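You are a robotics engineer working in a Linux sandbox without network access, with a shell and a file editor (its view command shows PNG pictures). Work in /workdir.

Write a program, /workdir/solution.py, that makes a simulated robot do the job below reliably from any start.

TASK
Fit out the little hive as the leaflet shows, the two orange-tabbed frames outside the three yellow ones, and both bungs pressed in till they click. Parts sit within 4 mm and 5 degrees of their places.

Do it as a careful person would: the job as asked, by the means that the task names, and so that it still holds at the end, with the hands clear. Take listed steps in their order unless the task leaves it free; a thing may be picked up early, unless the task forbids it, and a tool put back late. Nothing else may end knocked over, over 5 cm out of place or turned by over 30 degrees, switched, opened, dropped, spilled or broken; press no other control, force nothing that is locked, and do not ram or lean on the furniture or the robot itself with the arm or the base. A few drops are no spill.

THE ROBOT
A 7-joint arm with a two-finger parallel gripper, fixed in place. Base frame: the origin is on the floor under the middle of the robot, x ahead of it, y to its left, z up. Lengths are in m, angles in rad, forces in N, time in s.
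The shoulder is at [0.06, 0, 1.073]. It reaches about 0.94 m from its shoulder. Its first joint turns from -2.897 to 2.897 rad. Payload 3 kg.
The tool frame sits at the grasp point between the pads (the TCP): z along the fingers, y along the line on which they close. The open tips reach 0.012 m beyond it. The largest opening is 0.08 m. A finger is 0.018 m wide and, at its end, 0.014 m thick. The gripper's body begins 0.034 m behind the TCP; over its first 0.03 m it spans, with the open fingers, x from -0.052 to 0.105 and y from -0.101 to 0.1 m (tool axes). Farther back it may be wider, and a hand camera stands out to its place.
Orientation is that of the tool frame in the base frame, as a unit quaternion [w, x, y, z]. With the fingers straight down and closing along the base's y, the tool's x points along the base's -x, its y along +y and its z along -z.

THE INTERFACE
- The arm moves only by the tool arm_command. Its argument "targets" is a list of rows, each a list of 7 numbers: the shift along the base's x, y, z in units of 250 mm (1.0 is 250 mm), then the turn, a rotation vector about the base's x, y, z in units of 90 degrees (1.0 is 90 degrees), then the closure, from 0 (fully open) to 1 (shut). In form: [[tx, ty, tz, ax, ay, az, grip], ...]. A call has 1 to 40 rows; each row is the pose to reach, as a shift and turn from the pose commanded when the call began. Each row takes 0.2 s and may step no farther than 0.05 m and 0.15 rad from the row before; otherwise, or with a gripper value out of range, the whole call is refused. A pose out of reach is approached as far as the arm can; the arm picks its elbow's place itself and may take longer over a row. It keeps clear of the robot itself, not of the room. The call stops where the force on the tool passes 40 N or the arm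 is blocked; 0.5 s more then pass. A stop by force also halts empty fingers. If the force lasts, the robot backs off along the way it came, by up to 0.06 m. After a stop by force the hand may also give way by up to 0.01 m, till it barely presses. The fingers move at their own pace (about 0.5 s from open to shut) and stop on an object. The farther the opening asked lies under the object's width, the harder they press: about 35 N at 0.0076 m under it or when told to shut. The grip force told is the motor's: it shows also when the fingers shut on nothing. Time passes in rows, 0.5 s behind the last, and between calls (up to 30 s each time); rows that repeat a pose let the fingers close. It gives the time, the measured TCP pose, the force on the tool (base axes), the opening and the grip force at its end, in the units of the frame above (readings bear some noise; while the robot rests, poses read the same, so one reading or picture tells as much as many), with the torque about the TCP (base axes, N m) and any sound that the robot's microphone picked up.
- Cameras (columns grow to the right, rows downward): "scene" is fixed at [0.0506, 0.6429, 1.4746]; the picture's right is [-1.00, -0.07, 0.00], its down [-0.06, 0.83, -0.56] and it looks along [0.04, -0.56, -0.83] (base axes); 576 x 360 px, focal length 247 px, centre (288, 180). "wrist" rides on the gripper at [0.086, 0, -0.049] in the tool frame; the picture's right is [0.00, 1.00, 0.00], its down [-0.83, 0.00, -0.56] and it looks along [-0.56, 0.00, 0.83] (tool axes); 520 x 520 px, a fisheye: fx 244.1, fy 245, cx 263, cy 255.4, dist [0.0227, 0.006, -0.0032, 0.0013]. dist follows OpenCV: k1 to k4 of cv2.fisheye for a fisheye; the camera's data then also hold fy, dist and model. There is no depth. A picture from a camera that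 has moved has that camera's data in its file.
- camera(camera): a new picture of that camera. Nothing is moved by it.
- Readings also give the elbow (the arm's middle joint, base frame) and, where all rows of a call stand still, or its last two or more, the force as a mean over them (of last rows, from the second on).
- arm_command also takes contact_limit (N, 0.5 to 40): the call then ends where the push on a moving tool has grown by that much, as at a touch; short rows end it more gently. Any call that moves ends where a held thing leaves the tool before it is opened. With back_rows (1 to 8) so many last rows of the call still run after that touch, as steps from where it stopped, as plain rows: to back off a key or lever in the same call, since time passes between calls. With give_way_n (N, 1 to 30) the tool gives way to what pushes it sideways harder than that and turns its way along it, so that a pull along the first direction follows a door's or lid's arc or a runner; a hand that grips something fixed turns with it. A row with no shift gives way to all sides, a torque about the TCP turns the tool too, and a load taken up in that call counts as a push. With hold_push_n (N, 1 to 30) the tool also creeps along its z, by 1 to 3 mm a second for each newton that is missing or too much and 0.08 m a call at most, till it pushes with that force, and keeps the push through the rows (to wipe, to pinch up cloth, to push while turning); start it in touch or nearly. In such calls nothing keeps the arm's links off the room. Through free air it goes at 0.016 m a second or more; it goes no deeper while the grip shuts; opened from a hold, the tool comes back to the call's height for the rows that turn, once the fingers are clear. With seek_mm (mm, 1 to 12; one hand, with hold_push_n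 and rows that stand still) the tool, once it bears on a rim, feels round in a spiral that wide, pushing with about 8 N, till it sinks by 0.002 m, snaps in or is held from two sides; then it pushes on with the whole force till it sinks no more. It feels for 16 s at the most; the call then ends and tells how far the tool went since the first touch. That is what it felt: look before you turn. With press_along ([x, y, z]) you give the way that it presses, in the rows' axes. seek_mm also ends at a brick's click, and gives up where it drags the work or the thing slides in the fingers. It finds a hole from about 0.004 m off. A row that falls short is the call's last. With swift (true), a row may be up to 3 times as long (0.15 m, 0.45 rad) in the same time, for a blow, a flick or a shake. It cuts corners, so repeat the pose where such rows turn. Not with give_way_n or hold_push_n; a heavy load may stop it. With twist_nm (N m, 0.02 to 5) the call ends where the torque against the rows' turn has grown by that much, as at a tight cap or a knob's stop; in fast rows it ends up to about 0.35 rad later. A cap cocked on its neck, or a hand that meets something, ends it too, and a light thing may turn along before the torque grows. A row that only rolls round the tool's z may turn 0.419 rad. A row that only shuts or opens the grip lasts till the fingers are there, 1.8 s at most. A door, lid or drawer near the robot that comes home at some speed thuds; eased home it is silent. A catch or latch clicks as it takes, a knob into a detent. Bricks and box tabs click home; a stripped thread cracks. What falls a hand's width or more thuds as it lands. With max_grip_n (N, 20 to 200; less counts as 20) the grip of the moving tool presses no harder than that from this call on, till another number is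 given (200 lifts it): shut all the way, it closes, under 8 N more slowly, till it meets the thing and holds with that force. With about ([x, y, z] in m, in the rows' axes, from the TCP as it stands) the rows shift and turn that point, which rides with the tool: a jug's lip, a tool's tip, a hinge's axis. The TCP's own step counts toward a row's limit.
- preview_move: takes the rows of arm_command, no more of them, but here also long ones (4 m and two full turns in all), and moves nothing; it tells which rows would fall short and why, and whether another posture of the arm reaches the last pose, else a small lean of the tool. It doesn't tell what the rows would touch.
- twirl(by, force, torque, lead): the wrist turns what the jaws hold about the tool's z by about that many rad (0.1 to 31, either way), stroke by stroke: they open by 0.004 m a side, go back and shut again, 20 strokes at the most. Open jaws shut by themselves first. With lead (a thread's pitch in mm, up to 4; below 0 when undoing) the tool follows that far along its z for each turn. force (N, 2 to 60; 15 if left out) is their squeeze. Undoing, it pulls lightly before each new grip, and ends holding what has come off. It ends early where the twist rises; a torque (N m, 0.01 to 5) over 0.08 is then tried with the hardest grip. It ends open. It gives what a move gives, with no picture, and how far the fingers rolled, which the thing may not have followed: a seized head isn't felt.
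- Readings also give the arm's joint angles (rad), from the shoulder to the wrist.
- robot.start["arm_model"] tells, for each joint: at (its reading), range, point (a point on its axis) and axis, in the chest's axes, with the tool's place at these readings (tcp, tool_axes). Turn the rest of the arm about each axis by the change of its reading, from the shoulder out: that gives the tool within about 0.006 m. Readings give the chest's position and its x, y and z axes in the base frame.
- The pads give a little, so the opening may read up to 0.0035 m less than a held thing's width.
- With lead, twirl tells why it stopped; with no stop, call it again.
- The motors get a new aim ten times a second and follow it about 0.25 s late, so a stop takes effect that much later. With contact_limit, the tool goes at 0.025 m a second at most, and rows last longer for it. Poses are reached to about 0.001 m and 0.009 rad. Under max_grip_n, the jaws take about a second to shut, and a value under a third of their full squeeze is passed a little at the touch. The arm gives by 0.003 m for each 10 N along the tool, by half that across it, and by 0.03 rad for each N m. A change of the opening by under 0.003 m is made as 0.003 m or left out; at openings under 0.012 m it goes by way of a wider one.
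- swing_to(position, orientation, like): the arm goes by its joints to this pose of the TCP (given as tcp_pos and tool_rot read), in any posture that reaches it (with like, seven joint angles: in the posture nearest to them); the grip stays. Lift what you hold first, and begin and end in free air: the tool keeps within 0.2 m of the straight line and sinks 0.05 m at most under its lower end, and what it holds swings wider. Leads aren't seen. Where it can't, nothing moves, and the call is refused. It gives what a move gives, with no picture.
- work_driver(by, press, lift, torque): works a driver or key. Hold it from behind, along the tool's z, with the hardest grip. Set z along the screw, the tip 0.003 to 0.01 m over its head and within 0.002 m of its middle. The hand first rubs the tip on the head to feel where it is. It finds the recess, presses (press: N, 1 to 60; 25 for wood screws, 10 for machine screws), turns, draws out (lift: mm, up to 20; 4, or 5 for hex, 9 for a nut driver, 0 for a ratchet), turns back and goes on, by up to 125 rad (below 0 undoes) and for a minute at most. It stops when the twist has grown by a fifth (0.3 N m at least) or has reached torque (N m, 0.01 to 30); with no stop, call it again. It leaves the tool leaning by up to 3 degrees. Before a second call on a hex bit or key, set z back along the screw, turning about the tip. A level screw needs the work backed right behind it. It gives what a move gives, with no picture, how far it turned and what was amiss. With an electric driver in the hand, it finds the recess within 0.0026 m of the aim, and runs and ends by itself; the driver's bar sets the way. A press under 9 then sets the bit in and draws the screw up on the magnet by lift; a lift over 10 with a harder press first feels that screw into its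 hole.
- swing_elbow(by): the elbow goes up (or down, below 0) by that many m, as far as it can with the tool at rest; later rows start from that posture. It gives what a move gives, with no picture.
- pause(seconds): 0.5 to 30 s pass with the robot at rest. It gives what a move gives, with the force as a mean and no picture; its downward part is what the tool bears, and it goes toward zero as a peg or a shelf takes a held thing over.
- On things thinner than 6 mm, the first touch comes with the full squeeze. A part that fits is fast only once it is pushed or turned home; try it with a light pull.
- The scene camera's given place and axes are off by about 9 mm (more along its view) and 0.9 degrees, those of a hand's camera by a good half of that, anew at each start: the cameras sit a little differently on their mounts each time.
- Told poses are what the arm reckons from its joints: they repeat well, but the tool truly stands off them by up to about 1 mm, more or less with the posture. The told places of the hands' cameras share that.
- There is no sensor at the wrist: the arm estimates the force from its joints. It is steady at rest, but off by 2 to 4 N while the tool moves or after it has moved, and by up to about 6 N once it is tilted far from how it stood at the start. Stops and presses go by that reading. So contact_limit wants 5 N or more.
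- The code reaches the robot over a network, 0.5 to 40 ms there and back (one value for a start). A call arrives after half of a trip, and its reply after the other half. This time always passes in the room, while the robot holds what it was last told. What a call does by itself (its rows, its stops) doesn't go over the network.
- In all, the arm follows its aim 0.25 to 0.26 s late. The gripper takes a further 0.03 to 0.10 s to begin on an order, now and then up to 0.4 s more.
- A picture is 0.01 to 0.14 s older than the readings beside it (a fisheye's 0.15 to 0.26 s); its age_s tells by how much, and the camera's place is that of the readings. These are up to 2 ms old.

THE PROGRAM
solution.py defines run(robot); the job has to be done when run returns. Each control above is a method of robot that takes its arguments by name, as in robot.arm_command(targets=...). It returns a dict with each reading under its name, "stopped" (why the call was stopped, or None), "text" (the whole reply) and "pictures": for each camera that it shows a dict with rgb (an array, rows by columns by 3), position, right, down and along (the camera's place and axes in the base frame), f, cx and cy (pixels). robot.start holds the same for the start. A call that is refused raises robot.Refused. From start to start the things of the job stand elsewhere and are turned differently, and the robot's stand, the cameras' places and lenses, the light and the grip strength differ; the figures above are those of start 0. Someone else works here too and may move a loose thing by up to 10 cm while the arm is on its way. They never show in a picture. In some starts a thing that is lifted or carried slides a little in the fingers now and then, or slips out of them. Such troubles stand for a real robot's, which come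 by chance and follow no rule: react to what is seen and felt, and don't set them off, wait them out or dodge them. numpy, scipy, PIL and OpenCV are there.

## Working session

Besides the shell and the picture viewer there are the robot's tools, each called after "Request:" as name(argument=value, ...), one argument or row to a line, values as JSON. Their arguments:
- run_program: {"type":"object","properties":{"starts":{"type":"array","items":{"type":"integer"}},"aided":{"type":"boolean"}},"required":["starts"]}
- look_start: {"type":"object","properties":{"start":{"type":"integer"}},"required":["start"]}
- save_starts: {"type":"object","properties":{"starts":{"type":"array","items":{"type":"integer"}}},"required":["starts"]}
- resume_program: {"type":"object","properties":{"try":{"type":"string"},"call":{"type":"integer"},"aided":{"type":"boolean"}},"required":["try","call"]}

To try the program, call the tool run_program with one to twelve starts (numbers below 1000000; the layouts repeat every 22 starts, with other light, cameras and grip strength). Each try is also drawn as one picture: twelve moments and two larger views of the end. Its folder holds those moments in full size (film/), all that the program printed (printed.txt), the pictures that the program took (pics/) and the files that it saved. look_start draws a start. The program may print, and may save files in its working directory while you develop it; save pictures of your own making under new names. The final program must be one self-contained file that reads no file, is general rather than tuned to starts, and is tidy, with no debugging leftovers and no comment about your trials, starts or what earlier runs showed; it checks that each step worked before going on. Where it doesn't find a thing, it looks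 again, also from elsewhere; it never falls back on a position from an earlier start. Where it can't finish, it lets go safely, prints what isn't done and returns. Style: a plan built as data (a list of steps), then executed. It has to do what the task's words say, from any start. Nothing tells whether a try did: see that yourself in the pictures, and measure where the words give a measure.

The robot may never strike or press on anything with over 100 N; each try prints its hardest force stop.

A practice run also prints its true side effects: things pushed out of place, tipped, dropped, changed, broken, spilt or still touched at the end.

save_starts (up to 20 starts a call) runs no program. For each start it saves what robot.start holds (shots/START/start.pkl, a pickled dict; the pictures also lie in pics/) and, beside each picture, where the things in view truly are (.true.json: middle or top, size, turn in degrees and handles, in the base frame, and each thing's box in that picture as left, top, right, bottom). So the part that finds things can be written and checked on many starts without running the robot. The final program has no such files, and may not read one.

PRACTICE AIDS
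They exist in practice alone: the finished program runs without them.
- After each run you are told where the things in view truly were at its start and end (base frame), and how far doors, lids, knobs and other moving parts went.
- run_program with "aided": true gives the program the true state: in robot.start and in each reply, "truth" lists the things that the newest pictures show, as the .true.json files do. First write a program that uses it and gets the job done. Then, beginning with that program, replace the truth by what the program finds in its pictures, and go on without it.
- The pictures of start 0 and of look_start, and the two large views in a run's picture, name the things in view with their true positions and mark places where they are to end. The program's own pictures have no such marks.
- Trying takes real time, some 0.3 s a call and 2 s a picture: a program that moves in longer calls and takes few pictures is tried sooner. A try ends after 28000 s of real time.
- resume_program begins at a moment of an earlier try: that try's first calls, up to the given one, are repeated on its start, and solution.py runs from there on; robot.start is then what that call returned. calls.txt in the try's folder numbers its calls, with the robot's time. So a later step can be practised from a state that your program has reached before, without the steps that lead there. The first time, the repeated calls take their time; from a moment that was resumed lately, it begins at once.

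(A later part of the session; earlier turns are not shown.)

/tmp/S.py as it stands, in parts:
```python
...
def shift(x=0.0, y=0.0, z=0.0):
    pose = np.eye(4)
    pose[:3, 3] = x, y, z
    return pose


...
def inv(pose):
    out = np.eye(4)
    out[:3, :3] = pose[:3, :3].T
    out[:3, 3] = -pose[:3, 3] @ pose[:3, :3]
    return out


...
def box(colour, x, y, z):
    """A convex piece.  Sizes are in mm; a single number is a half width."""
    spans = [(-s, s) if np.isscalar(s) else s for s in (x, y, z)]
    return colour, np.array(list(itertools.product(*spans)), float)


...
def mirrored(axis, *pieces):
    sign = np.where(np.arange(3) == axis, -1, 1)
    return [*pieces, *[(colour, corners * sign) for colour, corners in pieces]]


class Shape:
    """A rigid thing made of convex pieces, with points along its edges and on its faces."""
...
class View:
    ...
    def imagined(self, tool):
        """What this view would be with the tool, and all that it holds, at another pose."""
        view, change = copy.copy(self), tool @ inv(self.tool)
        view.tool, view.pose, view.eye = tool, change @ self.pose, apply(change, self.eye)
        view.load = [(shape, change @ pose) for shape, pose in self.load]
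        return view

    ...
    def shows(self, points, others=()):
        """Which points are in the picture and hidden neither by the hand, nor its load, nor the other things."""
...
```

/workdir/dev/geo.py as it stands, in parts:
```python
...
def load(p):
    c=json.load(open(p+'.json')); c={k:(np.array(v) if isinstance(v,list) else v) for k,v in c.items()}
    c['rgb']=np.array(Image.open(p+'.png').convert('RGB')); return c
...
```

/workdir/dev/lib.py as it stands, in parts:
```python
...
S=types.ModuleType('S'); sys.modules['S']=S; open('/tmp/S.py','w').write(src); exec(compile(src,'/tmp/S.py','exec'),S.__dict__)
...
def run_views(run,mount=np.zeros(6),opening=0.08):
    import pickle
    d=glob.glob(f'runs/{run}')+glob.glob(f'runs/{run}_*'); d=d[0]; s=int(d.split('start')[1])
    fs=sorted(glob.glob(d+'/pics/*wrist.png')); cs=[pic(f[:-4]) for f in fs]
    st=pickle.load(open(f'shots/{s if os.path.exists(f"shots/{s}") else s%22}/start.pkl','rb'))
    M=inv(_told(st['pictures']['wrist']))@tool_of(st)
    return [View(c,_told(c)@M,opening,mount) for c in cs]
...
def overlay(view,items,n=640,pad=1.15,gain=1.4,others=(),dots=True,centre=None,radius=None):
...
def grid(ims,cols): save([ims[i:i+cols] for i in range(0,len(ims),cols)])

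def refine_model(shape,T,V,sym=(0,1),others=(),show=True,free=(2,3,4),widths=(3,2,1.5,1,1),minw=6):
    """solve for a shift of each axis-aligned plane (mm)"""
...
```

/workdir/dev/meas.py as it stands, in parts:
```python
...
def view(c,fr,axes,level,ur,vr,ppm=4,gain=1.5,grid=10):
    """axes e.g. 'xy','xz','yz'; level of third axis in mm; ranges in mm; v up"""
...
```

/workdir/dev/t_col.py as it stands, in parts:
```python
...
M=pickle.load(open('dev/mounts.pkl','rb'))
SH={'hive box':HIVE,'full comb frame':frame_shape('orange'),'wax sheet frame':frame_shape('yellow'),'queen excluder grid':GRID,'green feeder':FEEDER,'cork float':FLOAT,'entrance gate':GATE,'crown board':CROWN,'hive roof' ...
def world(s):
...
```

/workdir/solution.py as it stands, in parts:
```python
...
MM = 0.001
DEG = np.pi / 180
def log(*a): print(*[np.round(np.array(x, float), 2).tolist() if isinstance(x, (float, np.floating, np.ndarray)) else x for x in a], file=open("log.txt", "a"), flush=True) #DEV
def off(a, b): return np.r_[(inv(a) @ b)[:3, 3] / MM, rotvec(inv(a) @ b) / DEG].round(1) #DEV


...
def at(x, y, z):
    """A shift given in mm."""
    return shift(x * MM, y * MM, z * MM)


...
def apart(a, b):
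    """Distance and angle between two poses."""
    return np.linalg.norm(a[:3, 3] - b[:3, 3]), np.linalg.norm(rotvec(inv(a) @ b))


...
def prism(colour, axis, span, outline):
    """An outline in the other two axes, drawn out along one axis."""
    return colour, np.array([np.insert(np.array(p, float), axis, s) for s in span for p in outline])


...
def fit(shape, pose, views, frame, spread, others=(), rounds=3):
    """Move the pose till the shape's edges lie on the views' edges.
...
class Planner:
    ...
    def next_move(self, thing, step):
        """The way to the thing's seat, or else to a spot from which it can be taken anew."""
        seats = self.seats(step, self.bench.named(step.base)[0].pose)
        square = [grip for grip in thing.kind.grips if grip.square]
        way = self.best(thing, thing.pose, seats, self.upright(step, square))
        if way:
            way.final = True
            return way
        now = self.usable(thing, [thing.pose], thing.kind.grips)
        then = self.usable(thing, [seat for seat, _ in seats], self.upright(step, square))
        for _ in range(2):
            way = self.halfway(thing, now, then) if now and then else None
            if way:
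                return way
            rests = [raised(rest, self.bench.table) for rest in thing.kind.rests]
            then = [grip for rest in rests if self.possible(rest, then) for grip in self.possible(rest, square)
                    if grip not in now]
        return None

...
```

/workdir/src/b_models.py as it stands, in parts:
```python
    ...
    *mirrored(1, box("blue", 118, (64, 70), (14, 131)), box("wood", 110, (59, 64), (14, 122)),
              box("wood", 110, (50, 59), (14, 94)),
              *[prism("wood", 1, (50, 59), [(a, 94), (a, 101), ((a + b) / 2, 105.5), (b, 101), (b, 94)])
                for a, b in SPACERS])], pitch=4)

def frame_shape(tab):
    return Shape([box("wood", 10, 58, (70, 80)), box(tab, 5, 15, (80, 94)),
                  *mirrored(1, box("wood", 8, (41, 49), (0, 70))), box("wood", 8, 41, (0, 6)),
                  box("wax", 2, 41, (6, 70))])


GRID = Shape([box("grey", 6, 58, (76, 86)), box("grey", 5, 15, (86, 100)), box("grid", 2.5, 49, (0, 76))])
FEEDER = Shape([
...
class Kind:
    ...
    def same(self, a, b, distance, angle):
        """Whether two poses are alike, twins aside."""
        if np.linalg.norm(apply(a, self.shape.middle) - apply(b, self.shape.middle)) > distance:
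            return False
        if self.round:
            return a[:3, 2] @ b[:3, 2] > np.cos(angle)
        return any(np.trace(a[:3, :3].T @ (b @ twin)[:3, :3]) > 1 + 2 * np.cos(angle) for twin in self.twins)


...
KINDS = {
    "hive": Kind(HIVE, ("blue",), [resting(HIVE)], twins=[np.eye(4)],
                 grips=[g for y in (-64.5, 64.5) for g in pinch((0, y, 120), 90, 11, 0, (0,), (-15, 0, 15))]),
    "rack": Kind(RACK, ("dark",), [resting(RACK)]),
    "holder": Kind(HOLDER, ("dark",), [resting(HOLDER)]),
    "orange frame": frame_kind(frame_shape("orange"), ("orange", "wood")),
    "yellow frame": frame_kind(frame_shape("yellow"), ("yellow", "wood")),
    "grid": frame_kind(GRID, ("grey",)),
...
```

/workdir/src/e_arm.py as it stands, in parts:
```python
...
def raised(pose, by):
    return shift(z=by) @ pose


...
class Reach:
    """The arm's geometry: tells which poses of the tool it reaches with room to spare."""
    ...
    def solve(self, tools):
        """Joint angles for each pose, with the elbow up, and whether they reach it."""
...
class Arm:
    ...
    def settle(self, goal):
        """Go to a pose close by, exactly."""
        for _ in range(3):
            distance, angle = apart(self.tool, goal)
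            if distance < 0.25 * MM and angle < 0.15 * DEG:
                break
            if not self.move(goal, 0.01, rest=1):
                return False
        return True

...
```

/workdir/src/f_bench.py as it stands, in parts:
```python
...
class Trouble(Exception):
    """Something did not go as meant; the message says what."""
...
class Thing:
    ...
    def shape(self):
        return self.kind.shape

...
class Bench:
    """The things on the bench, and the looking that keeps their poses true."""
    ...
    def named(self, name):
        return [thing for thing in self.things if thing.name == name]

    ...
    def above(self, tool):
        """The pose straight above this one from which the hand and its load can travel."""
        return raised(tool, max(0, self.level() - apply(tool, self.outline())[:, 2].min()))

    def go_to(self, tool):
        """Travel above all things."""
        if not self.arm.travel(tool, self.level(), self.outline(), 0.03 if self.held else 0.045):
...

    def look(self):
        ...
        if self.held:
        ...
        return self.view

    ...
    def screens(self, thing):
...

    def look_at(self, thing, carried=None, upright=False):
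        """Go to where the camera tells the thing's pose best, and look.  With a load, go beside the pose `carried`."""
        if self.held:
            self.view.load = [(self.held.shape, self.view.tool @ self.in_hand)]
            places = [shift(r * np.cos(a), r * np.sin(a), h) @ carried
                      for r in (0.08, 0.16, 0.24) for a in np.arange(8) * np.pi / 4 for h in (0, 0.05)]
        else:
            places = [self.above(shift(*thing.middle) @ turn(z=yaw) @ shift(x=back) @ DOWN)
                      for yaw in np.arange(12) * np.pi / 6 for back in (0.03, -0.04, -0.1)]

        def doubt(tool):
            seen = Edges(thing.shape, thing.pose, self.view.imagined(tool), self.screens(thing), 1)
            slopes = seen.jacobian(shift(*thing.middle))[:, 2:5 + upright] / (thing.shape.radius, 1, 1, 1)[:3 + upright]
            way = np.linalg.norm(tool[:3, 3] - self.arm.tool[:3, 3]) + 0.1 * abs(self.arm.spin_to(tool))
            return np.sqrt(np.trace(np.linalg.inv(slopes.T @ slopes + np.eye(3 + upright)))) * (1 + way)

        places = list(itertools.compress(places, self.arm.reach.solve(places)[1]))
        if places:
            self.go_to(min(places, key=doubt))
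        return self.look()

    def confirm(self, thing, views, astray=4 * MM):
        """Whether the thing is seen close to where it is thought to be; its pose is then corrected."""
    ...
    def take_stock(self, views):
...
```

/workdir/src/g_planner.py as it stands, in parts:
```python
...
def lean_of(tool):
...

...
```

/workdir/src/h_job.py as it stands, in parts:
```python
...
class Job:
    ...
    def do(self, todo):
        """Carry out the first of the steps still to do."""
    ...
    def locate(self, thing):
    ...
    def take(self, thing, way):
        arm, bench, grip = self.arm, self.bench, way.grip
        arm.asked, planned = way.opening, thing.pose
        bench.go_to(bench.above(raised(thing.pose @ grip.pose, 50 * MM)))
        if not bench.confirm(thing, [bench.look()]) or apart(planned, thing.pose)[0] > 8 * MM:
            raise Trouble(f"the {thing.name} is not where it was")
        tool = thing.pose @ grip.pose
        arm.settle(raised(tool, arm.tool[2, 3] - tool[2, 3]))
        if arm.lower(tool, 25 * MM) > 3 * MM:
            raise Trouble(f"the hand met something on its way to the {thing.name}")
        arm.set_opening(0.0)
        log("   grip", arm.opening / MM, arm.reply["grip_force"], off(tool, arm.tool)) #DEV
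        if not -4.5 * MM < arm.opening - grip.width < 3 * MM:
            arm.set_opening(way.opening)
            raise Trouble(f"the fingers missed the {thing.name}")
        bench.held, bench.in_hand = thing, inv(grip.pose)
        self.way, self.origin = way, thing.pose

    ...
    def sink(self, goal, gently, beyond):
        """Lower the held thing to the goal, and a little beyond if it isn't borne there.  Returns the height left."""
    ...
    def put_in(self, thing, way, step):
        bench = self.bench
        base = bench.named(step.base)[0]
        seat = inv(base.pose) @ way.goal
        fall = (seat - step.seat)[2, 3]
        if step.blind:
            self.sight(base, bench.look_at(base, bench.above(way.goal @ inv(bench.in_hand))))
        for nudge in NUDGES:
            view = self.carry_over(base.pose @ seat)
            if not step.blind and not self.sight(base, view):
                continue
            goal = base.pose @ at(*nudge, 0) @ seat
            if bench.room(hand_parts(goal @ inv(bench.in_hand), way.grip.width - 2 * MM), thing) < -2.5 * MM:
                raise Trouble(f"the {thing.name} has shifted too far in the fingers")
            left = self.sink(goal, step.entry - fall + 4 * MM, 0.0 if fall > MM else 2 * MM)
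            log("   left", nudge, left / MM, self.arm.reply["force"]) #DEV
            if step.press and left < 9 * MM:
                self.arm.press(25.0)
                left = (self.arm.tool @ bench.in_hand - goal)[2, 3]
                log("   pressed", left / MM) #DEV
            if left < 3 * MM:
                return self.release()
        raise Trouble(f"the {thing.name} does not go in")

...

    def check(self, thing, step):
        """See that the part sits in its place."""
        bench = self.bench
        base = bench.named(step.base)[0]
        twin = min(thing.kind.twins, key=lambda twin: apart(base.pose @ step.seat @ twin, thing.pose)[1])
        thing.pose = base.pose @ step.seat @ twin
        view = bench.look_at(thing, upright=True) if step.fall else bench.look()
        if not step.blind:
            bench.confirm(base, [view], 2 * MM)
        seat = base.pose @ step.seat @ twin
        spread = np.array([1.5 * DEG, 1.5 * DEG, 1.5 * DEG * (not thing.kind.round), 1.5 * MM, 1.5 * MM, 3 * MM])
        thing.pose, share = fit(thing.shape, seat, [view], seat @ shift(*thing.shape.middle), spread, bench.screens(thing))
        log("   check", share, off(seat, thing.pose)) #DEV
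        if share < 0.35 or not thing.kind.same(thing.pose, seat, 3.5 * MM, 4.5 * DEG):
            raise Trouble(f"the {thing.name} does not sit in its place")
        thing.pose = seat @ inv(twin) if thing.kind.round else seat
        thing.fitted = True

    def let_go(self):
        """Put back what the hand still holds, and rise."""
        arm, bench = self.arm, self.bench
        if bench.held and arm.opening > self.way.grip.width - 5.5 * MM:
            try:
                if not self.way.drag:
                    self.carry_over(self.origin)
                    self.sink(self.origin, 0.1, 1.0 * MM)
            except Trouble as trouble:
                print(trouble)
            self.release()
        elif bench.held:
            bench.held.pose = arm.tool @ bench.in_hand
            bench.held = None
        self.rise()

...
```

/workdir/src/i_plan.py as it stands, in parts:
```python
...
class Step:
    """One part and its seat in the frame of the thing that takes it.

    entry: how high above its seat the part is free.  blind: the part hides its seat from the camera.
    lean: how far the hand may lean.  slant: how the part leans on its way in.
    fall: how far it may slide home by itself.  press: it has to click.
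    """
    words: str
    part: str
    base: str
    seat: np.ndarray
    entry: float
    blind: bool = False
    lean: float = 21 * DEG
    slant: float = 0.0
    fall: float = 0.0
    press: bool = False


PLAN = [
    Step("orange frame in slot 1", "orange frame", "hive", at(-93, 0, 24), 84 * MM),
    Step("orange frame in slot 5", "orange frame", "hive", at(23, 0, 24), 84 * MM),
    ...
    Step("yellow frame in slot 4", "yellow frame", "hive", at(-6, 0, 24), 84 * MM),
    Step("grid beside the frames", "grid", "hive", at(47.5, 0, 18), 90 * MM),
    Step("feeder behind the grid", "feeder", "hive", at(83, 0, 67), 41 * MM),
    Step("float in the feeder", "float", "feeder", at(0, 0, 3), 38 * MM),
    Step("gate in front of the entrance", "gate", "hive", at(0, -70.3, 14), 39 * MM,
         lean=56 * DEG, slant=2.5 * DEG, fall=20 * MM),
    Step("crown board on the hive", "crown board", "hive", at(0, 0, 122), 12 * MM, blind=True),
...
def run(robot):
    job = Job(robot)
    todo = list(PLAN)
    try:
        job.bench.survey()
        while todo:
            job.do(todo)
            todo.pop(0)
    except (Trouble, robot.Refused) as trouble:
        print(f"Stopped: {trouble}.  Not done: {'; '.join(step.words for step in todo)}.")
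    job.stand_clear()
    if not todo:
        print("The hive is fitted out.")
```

```bash
cd /workdir; cat > /tmp/leaf.py <<'E'
import sys;sys.path.insert(0,'/workdir/dev')
from lib import *
V=run_views('006_start4')
c=np.array([0.975,0.37,0.80])
best=sorted(range(len(V)),key=lambda k:np.linalg.norm(V[k].eye-c)+ (0 if V[k].shows(c[None])[0] else 9))[:3]
print(best)
sh=Shape([box('w',20,110,80)])
ims=[overlay(V[k],[(sh,shift(*c))],n=620,dots=False,gain=1.0,pad=1.0) for k in best[:2]]
grid(ims,2)
E
python3 /tmp/leaf.py
```

```text
[39, 12, 10]
```

View /workdir/dev/m.png

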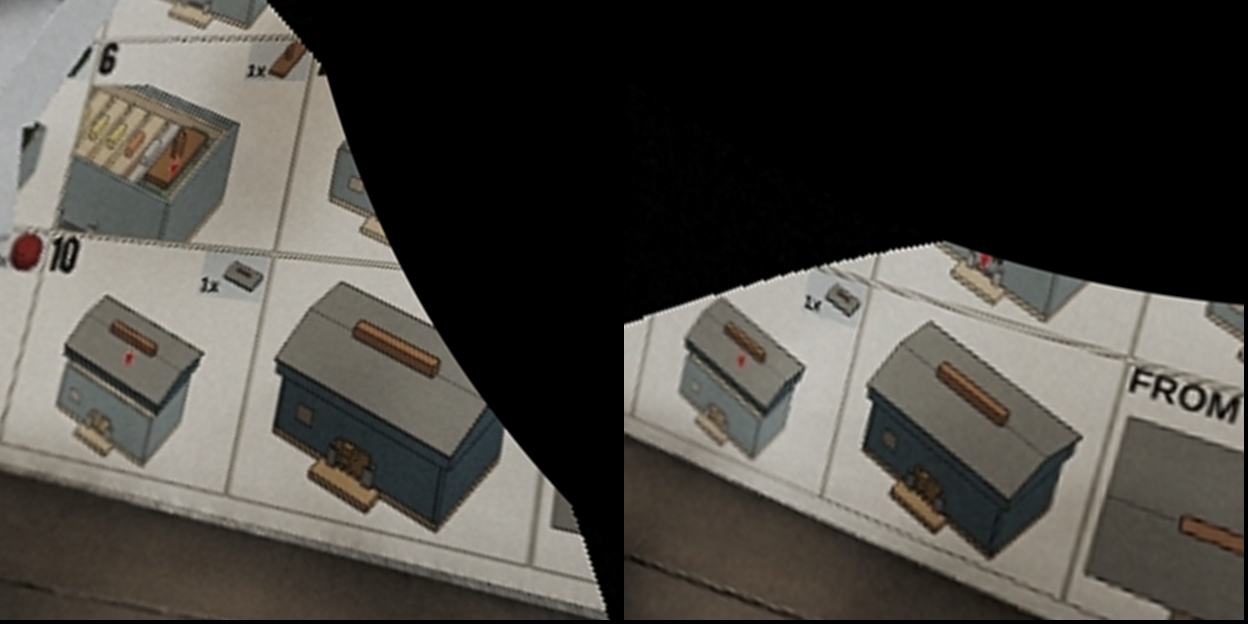

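```bash
cd /workdir; cat > /tmp/leaf.py <<'E'
import sys;sys.path.insert(0,'/workdir/dev')
from lib import *
c=np.array([0.985,0.37,0.88])
pts=c+np.array([(0,y,z) for y in (-.17,0,.17) for z in (-.12,0,.12)])
allv=[]
for r in ('004_start4','005_start4','006_start4','007_start4','008_start4','002_start1'):
    try: V=run_views(r)
    except Exception as e: print(r,e); continue
    for k,v in enumerate(V):
        allv.append((-v.shows(pts).sum()+np.linalg.norm(v.eye-c),r,k,v))
allv.sort(key=lambda a:a[0]);print([a[:3] for a in allv[:5]])
sh=Shape([box('w',20,170,130)])
grid([overlay(allv[0][3],[(sh,shift(*c))],n=1000,dots=False,gain=1.1,pad=1.0)],1)
E
python3 /tmp/leaf.py
```

```text
[(np.float64(-8.717367340882198), '004_start4', 1), (np.float64(-7.768415112755603), '004_start4', 5), (np.float64(-7.767267277762667), '004_start4', 4), (np.float64(-7.767144916310595), '004_start4', 3), (np.float64(-7.766317116587457), '004_start4', 2)]
```

View /workdir/dev/m.png

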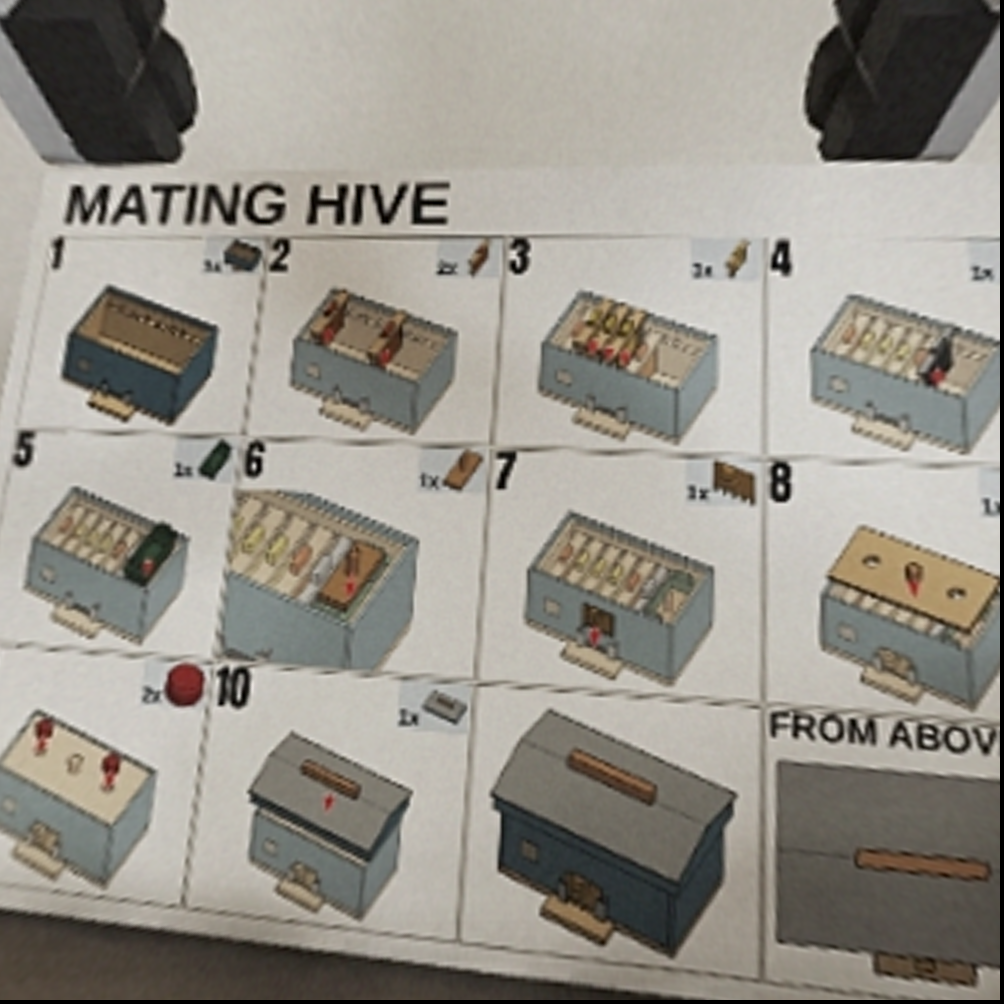

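```bash
cd /workdir; ls runs/014_start4/pics/*wrist.png | xargs -n1 basename | tr '\n' ' '; cat > /tmp/fr.py <<'E'
import sys;sys.path.insert(0,'/workdir/dev')
from lib import *
import pickle
V=run_views('014_start4')
fs=[os.path.basename(f)[:3] for f in sorted(glob.glob('runs/014_start4/pics/*wrist.png'))]
b=Bench(None);S.log=lambda *a:None
b.take_stock(V[1:10]);print(b.mount)
pickle.dump(b.mount,open('dev/mount14.pkl','wb'))
E
python3 /tmp/fr.py
```

```text
000_wrist.png 002_wrist.png 005_wrist.png 008_wrist.png 010_wrist.png 013_wrist.png 015_wrist.png 018_wrist.png 021_wrist.png 023_wrist.png 026_wrist.png 034_wrist.png 047_wrist.png 051_wrist.png 062_wrist.png 074_wrist.png 077_wrist.png 086_wrist.png 098_wrist.png 102_wrist.png 113_wrist.png 124_wrist.png 128_wrist.png 138_wrist.png 149_wrist.png 153_wrist.png 163_wrist.png 174_wrist.png 176_wrist.png 184_wrist.png 194_wrist.png 196_wrist.png 206_wrist.png 216_wrist.png 218_wrist.png 227_wrist.png 238_wrist.png 241_wrist.png 251_wrist.png 257_wrist.png 268_wrist.png 271_wrist.png 273_wrist.png 276_wrist.png 279_wrist.png 282_wrist.png 284_wrist.png 287_wrist.png 289_wrist.png 293_wrist.png 295_wrist.png 298_wrist.png 300_wrist.png 303_wrist.png 306_wrist.png 309_wrist.png [ 0.00276973  0.00195708 -0.00282533  0.00027884 -0.00234047  0.01093545]
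```

```bash
cd /workdir; cat > /tmp/fr.py <<'E'
import sys;sys.path.insert(0,'/workdir/dev')
from lib import *
import pickle
m=pickle.load(open('dev/mount14.pkl','rb'))
V=run_views('014_start4',m,0.030)
fs=[os.path.basename(f)[:3] for f in sorted(glob.glob('runs/014_start4/pics/*wrist.png'))]
D=dict(zip(fs,V));ims=[]
for n,k in (('034','orange frame'),('062','orange frame'),('086','yellow frame'),('113','yellow frame'),('138','yellow frame'),('163','grid')):
    v=D[n];K=KINDS[k];g=[g for g in K.grips if lean_of(g.pose)<.01][0]
    T=v.tool@inv(g.pose)
    ims.append(overlay(v,[(K.shape,T)],n=520,pad=1.05,gain=1.5))
grid(ims,3)
E
python3 /tmp/fr.py
```

```text
(no output)
```

View /workdir/dev/m.png

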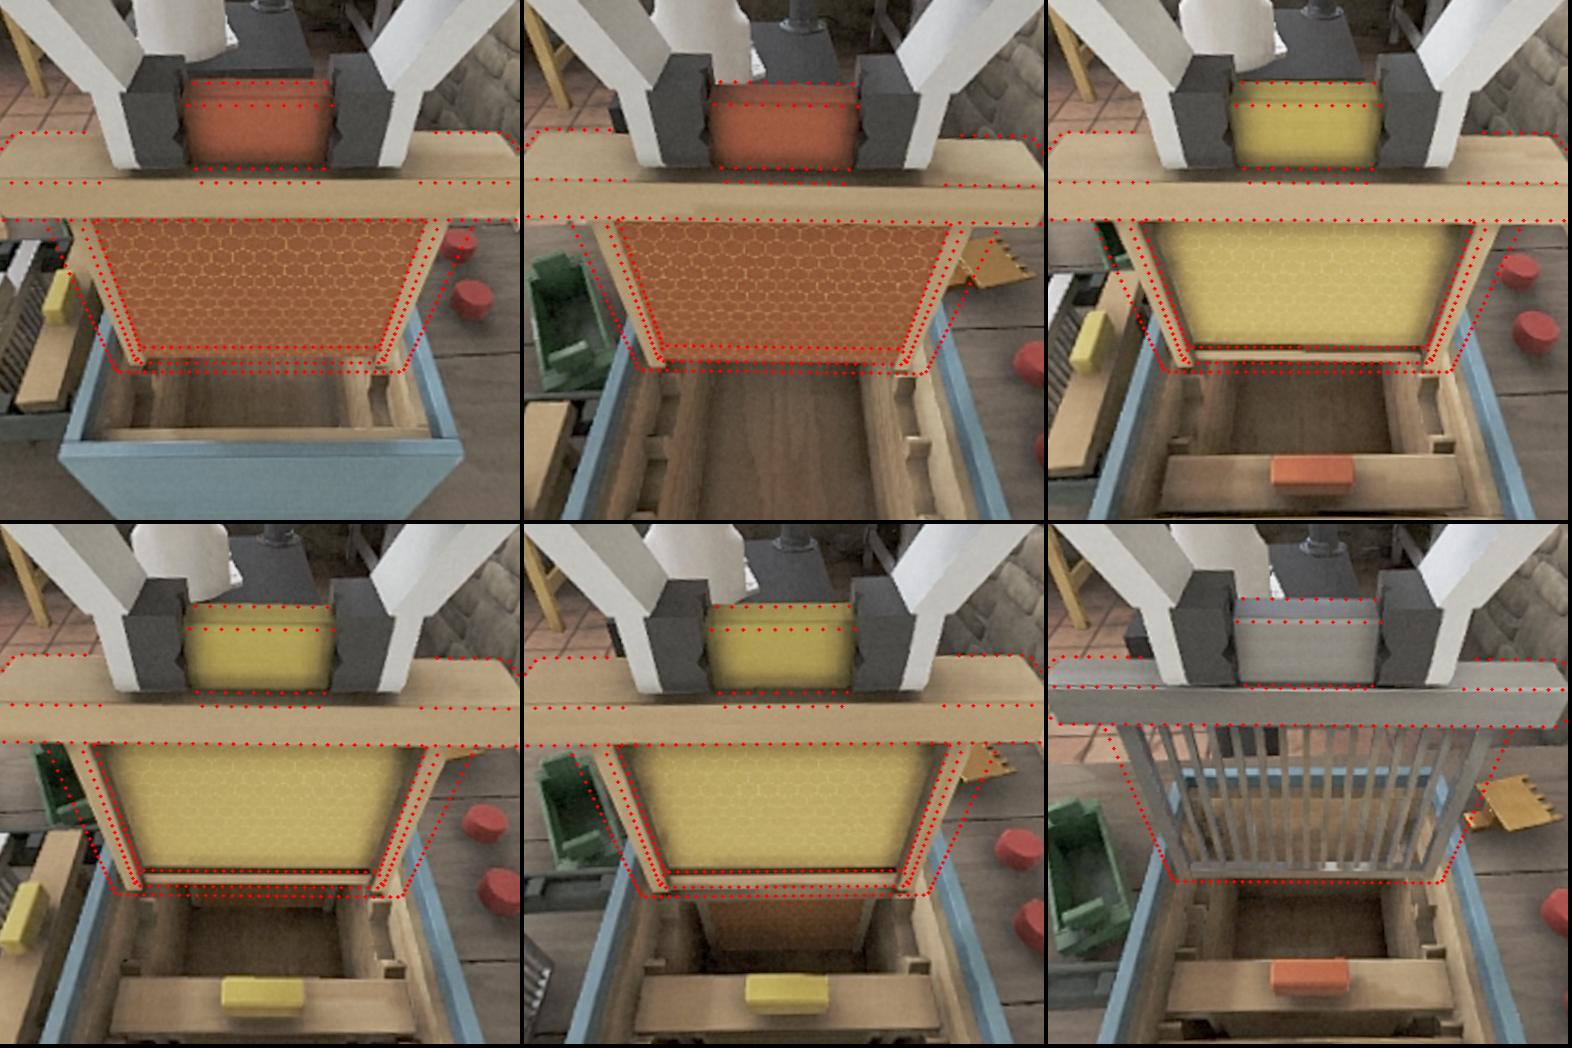

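```bash
cd /workdir; cat > /tmp/fr.py <<'E'
import sys;sys.path.insert(0,'/workdir/dev')
from lib import *
import pickle
m=pickle.load(open('dev/mount14.pkl','rb'))
V=run_views('014_start4',m,0.030)
fs=[os.path.basename(f)[:3] for f in sorted(glob.glob('runs/014_start4/pics/*wrist.png'))]
D=dict(zip(fs,V));ims=[]
def fshape(tab,comb):
    return Shape([box("wood", 10, 58, (70, 80)), box(tab, 5, 15, (80, 94)),
                  *mirrored(1, box("wood", 6, (39, 45), (0, 70))), box("wood", 4, 39, (0, 5)),
                  box("wax", comb, 39, (5, 70))])
G=Shape([box("grey", 6, 58, (76, 86)), box("grey", 5, 15, (86, 100)), box("grid", 1.5, 46, (0, 76))])
for ns,sh,k in ((('034','062'),fshape('orange',7),'orange frame'),(('086','113','138'),fshape('yellow',1),'yellow frame'),(('163',),G,'grid')):
    K=KINDS[k];g=[g for g in K.grips if lean_of(g.pose)<.01][0]
    vs=[D[n].imagined(g.pose) for n in ns]
    refine_model(sh,np.eye(4),vs,free=(3,4,5),minw=3)
    ims.append(overlay(vs[0],[(sh,np.eye(4))],n=700,pad=.8,gain=1.5,centre=(0,0,40)))
grid(ims,3)
E
python3 /tmp/fr.py
```

```text
x4+ -> 3.8 (115) | x5+ -> 4.8 (100) | x6+ -> 6.4 (156) | x7+ -> 6.9 (243) | x10+ -> 9.9 (422) | y39- -> 39.6 (26) | y39+ -> 39.3 (432) | y45+ -> 45.2 (368) | y58+ -> 56.8 (144) | z0- -> 0.1 (48) | z5- -> 5.2 (43) | z70- -> 69.2 (274) | z80- -> 79.7 (124) | z80+ -> 80.2 (511) | z94+ -> 94.5 (210)
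pose [ 0.6   0.5  -0.23]
x1+ -> 1.2 (426) | x4+ -> 3.5 (604) | x5+ -> 4.7 (231) | x6+ -> 6.2 (470) | x10+ -> 9.7 (885) | y39- -> 39.8 (773) | y39+ -> 38.9 (546) | y45+ -> 45.4 (625) | y58+ -> 57.2 (229) | z0- -> -0.8 (113) | z5- -> 6.2 (125) | z5+ -> 5.1 (120) | z70- -> 69.2 (657) | z80- -> 80.5 (241) | z80+ -> 79.6 (982) | z94+ -> 94.3 (588)
pose [0.6  0.46 0.02]
x1.5+ -> 1.2 (174) | x5+ -> 4.6 (104) | x6+ -> 5.9 (326) | y46+ -> 46.9 (202) | y58+ -> 57.1 (73) | z0- -> 0.5 (36) | z76- -> 75.8 (272) | z86- -> 85.2 (110) | z86+ -> 85.6 (334) | z100+ -> 100.6 (254)
pose [ 0.62  0.47 -0.53]
```

View /workdir/dev/m.png

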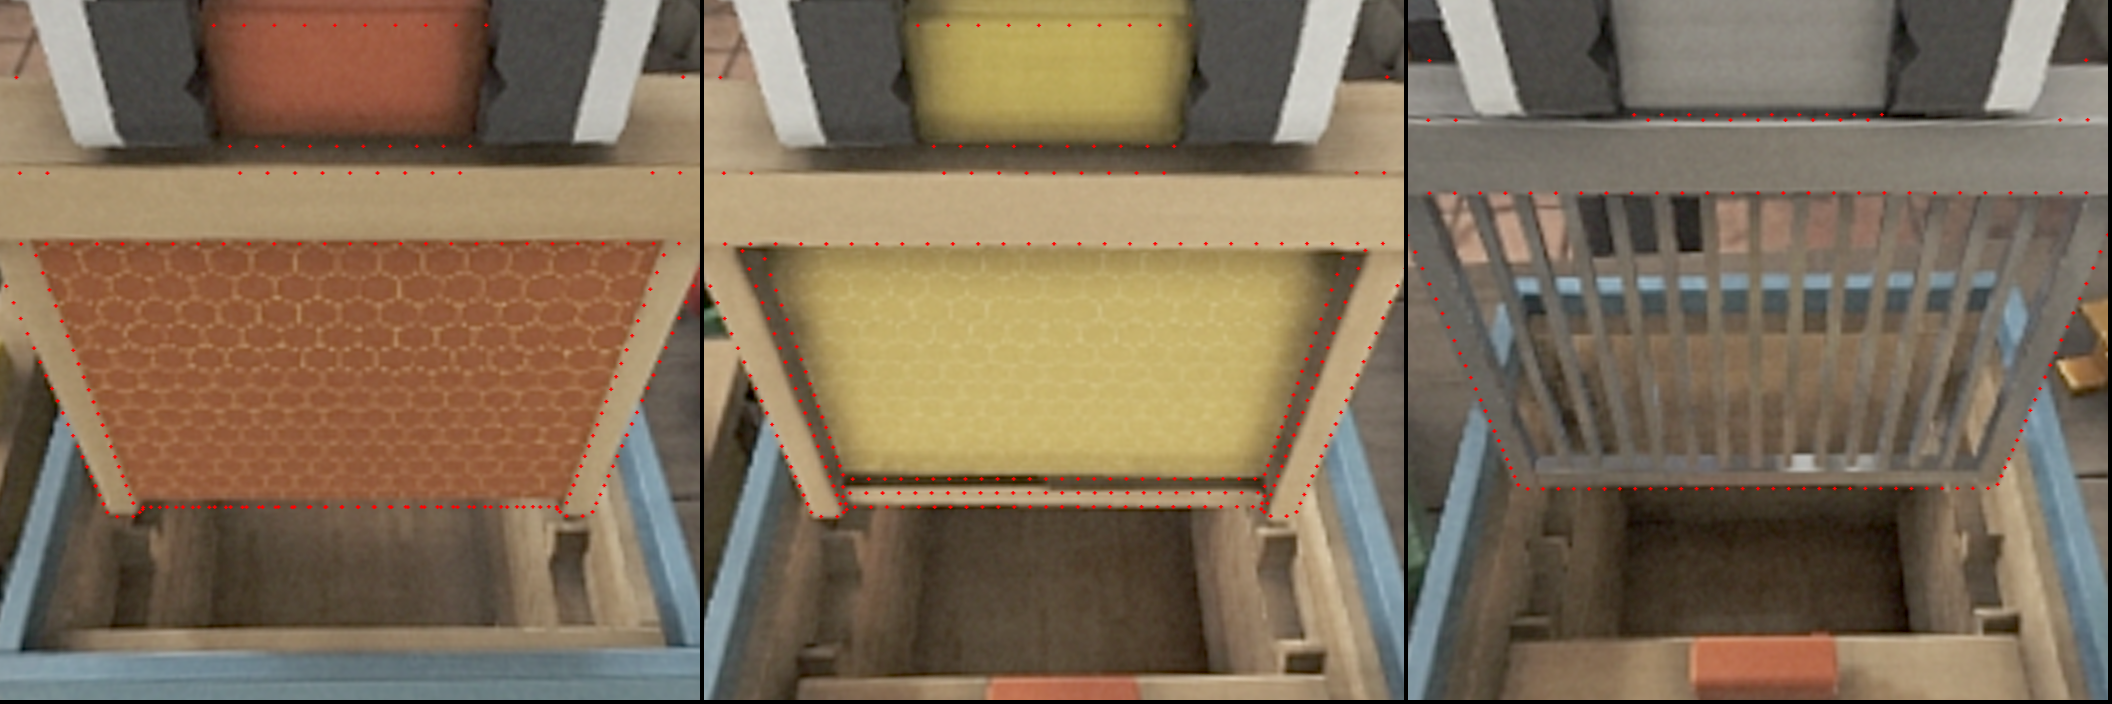

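```bash
cd /workdir; python3 - <<'E'
import re
def sub(f,a,b,n=1):
    s=open(f).read(); assert s.count(a)>=1,(f,a); open(f,'w').write(s.replace(a,b) if n==0 else s.replace(a,b,n))
f='src/b_models.py'
sub(f,'''              box("wood", 110, (50, 59), (14, 94)),
              *[prism("wood", 1, (50, 59), [(a, 94), (a, 101), ((a + b) / 2, 105.5), (b, 101), (b, 94)])''','''              box("wood", 110, (50, 59), (14, 96)),
              *[prism("wood", 1, (50, 59), [(a, 96), (a, 101), ((a + b) / 2, 105.5), (b, 101), (b, 96)])''')
sub(f,'''def frame_shape(tab):
    return Shape([box("wood", 10, 58, (70, 80)), box(tab, 5, 15, (80, 94)),
                  *mirrored(1, box("wood", 8, (41, 49), (0, 70))), box("wood", 8, 41, (0, 6)),
                  box("wax", 2, 41, (6, 70))])''','''def frame_shape(tab, comb):
    return Shape([box("wood", 10, 58, (70, 80)), box(tab, 5, 15, (80, 94)),
                  *mirrored(1, box("wood", 6, (39, 45), (0, 70))), box("wood", 4, 39, (0, 6)),
                  box("wax", comb, 39, (6, 70))])''')
sub(f,'box("grid", 2.5, 49, (0, 76))','box("grid", 1.5, 46.5, (0, 76))')
sub(f,'frame_shape("orange")','frame_shape("orange", 7)')
sub(f,'frame_shape("yellow")','frame_shape("yellow", 1)')
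sub('dev/t_col.py',"frame_shape('orange')","frame_shape('orange',7)")
sub('dev/t_col.py',"frame_shape('yellow')","frame_shape('yellow',1)")
f='src/i_plan.py'
sub(f,', 0, 24), 84 * MM',', 0, 26), 82 * MM',0)
sub(f,'at(47.5, 0, 18), 90','at(47.5, 0, 20), 88')
sub(f,'at(83, 0, 67), 41','at(83, 0, 68), 40')
sub(f,'at(0, 0, 3), 38','at(0, 0, 4), 38')
sub(f,'slant=2.5 * DEG, fall=20 * MM','aside=4 * MM, slant=2.5 * DEG, fall=20 * MM')
sub(f,'''    slant: float = 0.0
''','''    aside: float = 0.0
    slant: float = 0.0
''')
sub(f,'''    lean: how far the hand may lean.  slant: how the part leans on its way in.
    fall''','''    lean: how far the hand may lean.  aside: how far the part keeps off the wall down to its entry.
    slant: how it leans on its way in.  fall''')
sub(f,'''            job.do(todo)
''','''            import pickle; pickle.dump(dict(things=[(t.name, t.pose, t.fitted) for t in job.bench.things], mount=job.bench.mount, table=job.bench.table, rgb=job.bench.table_rgb, ground=job.bench.ground, time=job.arm.reply["time_s"], asked=job.arm.asked, reach=job.arm.reach.__dict__), open(f"state{len(PLAN) - len(todo)}.pkl", "wb")) #DEV
            job.do(todo)
''')
f='src/e_arm.py'
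sub(f,'''        for _ in range(3):
            distance, angle = apart(self.tool, goal)
            if distance < 0.25 * MM and angle < 0.15 * DEG:''','''        for _ in range(2):
            distance, angle = apart(self.tool, goal)
            if distance < 0.3 * MM and angle < 0.2 * DEG:''')
f='src/h_job.py'
sub(f,'''        bench.go_to(bench.above(raised(thing.pose @ grip.pose, 50 * MM)))
        if not bench.confirm(thing, [bench.look()]) or apart(planned, thing.pose)[0] > 8 * MM:
            raise Trouble(f"the {thing.name} is not where it was")
        tool = thing.pose @ grip.pose
''','''        over = bench.above(raised(thing.pose @ grip.pose, 50 * MM))
        bench.go_to(over)
        if not bench.confirm(thing, [bench.look()]):
            self.locate(thing)
        if not thing.kind.same(planned, thing.pose, 8 * MM, 8 * DEG):
            raise Trouble(f"the {thing.name} is not where it was")
        thing.pose = thing.kind.nearest(thing.pose, planned)
        if apart(arm.tool, over)[0] > 5 * MM:
            bench.go_to(over)
        tool = thing.pose @ grip.pose
''')
sub(f,'''            left = self.sink(goal, step.entry - fall + 4 * MM, 0.0 if fall > MM else 2 * MM)
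''','''            free = step.entry - fall + 4 * MM
            if step.aside and self.sink(raised(goal, free) @ shift(y=-step.aside), 0, 0) > 3 * MM:
                continue
            left = self.sink(goal, free, 0.0 if fall > MM else 2 * MM)
''')
a=open(f).read(); i=a.index('    def check(self'); j=a.index('    def let_go')
a=a[:i]+'''    def check(self, thing, step):
        """See that the part sits in its place; if the first look doesn't show that, look from the best place."""
        bench, kind, views = self.bench, thing.kind, []
        base = bench.named(step.base)[0]
        spread = np.array([1.5 * DEG, 1.5 * DEG, 1.5 * DEG * (not kind.round), 1.5 * MM, 1.5 * MM, 3 * MM])
        for from_here in (not step.fall, False):
            thing.pose = kind.nearest(base.pose @ step.seat, thing.pose)
            views.append(bench.look() if from_here else bench.look_at(thing, upright=True, unlike=views))
            if not step.blind:
                bench.confirm(base, views, 2 * MM)
            seat = kind.nearest(base.pose @ step.seat, thing.pose)
            thing.pose, share = fit(kind.shape, seat, views, seat @ shift(*kind.shape.middle), spread, bench.screens(thing))
            log("   check", share, off(seat, thing.pose)) #DEV
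            sunk = np.clip((seat - thing.pose)[2, 3], 0, 3 * MM)
            if share > 0.35 and kind.same(raised(thing.pose, sunk), seat, 3.5 * MM, 4.5 * DEG):
                thing.pose, thing.fitted = base.pose @ step.seat if kind.round else seat, True
                return
        raise Trouble(f"the {thing.name} does not sit in its place")

'''+a[j:]
open(f,'w').write(a)
f='src/b_models.py'
sub(f,'''        return any(np.trace(a[:3, :3].T @ (b @ twin)[:3, :3]) > 1 + 2 * np.cos(angle) for twin in self.twins)
''','''        return apart(self.nearest(a, b), b)[1] < angle

    def nearest(self, pose, other):
        """The twin of the pose that is turned most like the other."""
        return max((pose @ twin for twin in self.twins), key=lambda twin: np.trace(twin[:3, :3].T @ other[:3, :3]))
''')
f='src/f_bench.py'
sub(f,'''    def look_at(self, thing, carried=None, upright=False):
        """Go to where the camera tells the thing's pose best, and look.  With a load, go beside the pose `carried`."""''','''    def look_at(self, thing, carried=None, upright=False, unlike=()):
        """Go to where the camera tells the thing's pose best, and look.

        carried: with a load, the pose beside which to go.  upright: its height is wanted too.
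        unlike: views from whose places to keep away.
        """''')
sub(f,'''        places = list(itertools.compress(places, self.arm.reach.solve(places)[1]))
''','''        places = [place for place, reached in zip(places, self.arm.reach.solve(places)[1]) if reached
                  and all(np.linalg.norm(view.imagined(place).eye - view.eye) > 60 * MM for view in unlike)]
''')
E
cat > dev/resume.py <<'E'
"""usage: resume.py RUN STEP -> builds solution.py that goes on from that step; prints try and call"""
import sys,glob,pickle,base64,subprocess
d=glob.glob(f'/workdir/runs/{sys.argv[1]}*')[0];n=int(sys.argv[2]);last=int(sys.argv[3]) if len(sys.argv)>3 else 99
st=pickle.load(open(f'{d}/state{n}.pkl','rb'))
calls=[l.split() for l in open(d+'/calls.txt')]
call=max(int(c[0]) for c in calls if float(c[1])<=st['time']+0.06)
import numpy as np
def plain(x):
    if isinstance(x,np.ndarray): return ('A',x.tolist())
    if isinstance(x,dict): return {k:plain(v) for k,v in x.items()}
    if isinstance(x,(list,tuple)): return [plain(v) for v in x]
    return x.item() if isinstance(x,np.generic) else x
open('/tmp/extra.py','w').write(f'''
def _un(x):
    if isinstance(x,tuple): return np.array(x[1])
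    if isinstance(x,dict): return {{k:_un(v) for k,v in x.items()}}
    if isinstance(x,list): return [_un(v) for v in x]
    return x
ST=_un({plain(st)!r})
Reach.__init__=lambda s,start: s.__dict__.update(ST["reach"])
def _survey(b):
    b.things=[Thing(*t) for t in ST["things"]]
    b.mount,b.table,b.table_rgb,b.ground,b.arm.asked=ST["mount"],ST["table"],ST["rgb"],ST["ground"],ST["asked"]
    b.look()
Bench.survey=_survey
_run=run
def run(robot):
    global PLAN
    if "tool_rot" not in robot.start: robot.start.update(robot.pause(seconds=0.5))
    PLAN=PLAN[{n}:{last}]
    _run(robot)
''')
subprocess.run(['python3','/workdir/dev/build.py','/tmp/extra.py'])
print(d.split('/')[-1],call)
E
python3 dev/build.py; time python3 dev/t_route.py '[4,7,21]'
```

```text
1629 lines
 4 fl15>15 GA[15>14 22] ga56>3 fall17 bu15>15 RO[18>18 69] ro0>0  8s
 7 ga27>7 fall0 RO[20>20 45] ro10>10  4s
21 GA[30>26 317] ga56>3 fall17 ro20>20  5s
real	0m17.783s
user	0m19.944s
sys	0m0.088s
```

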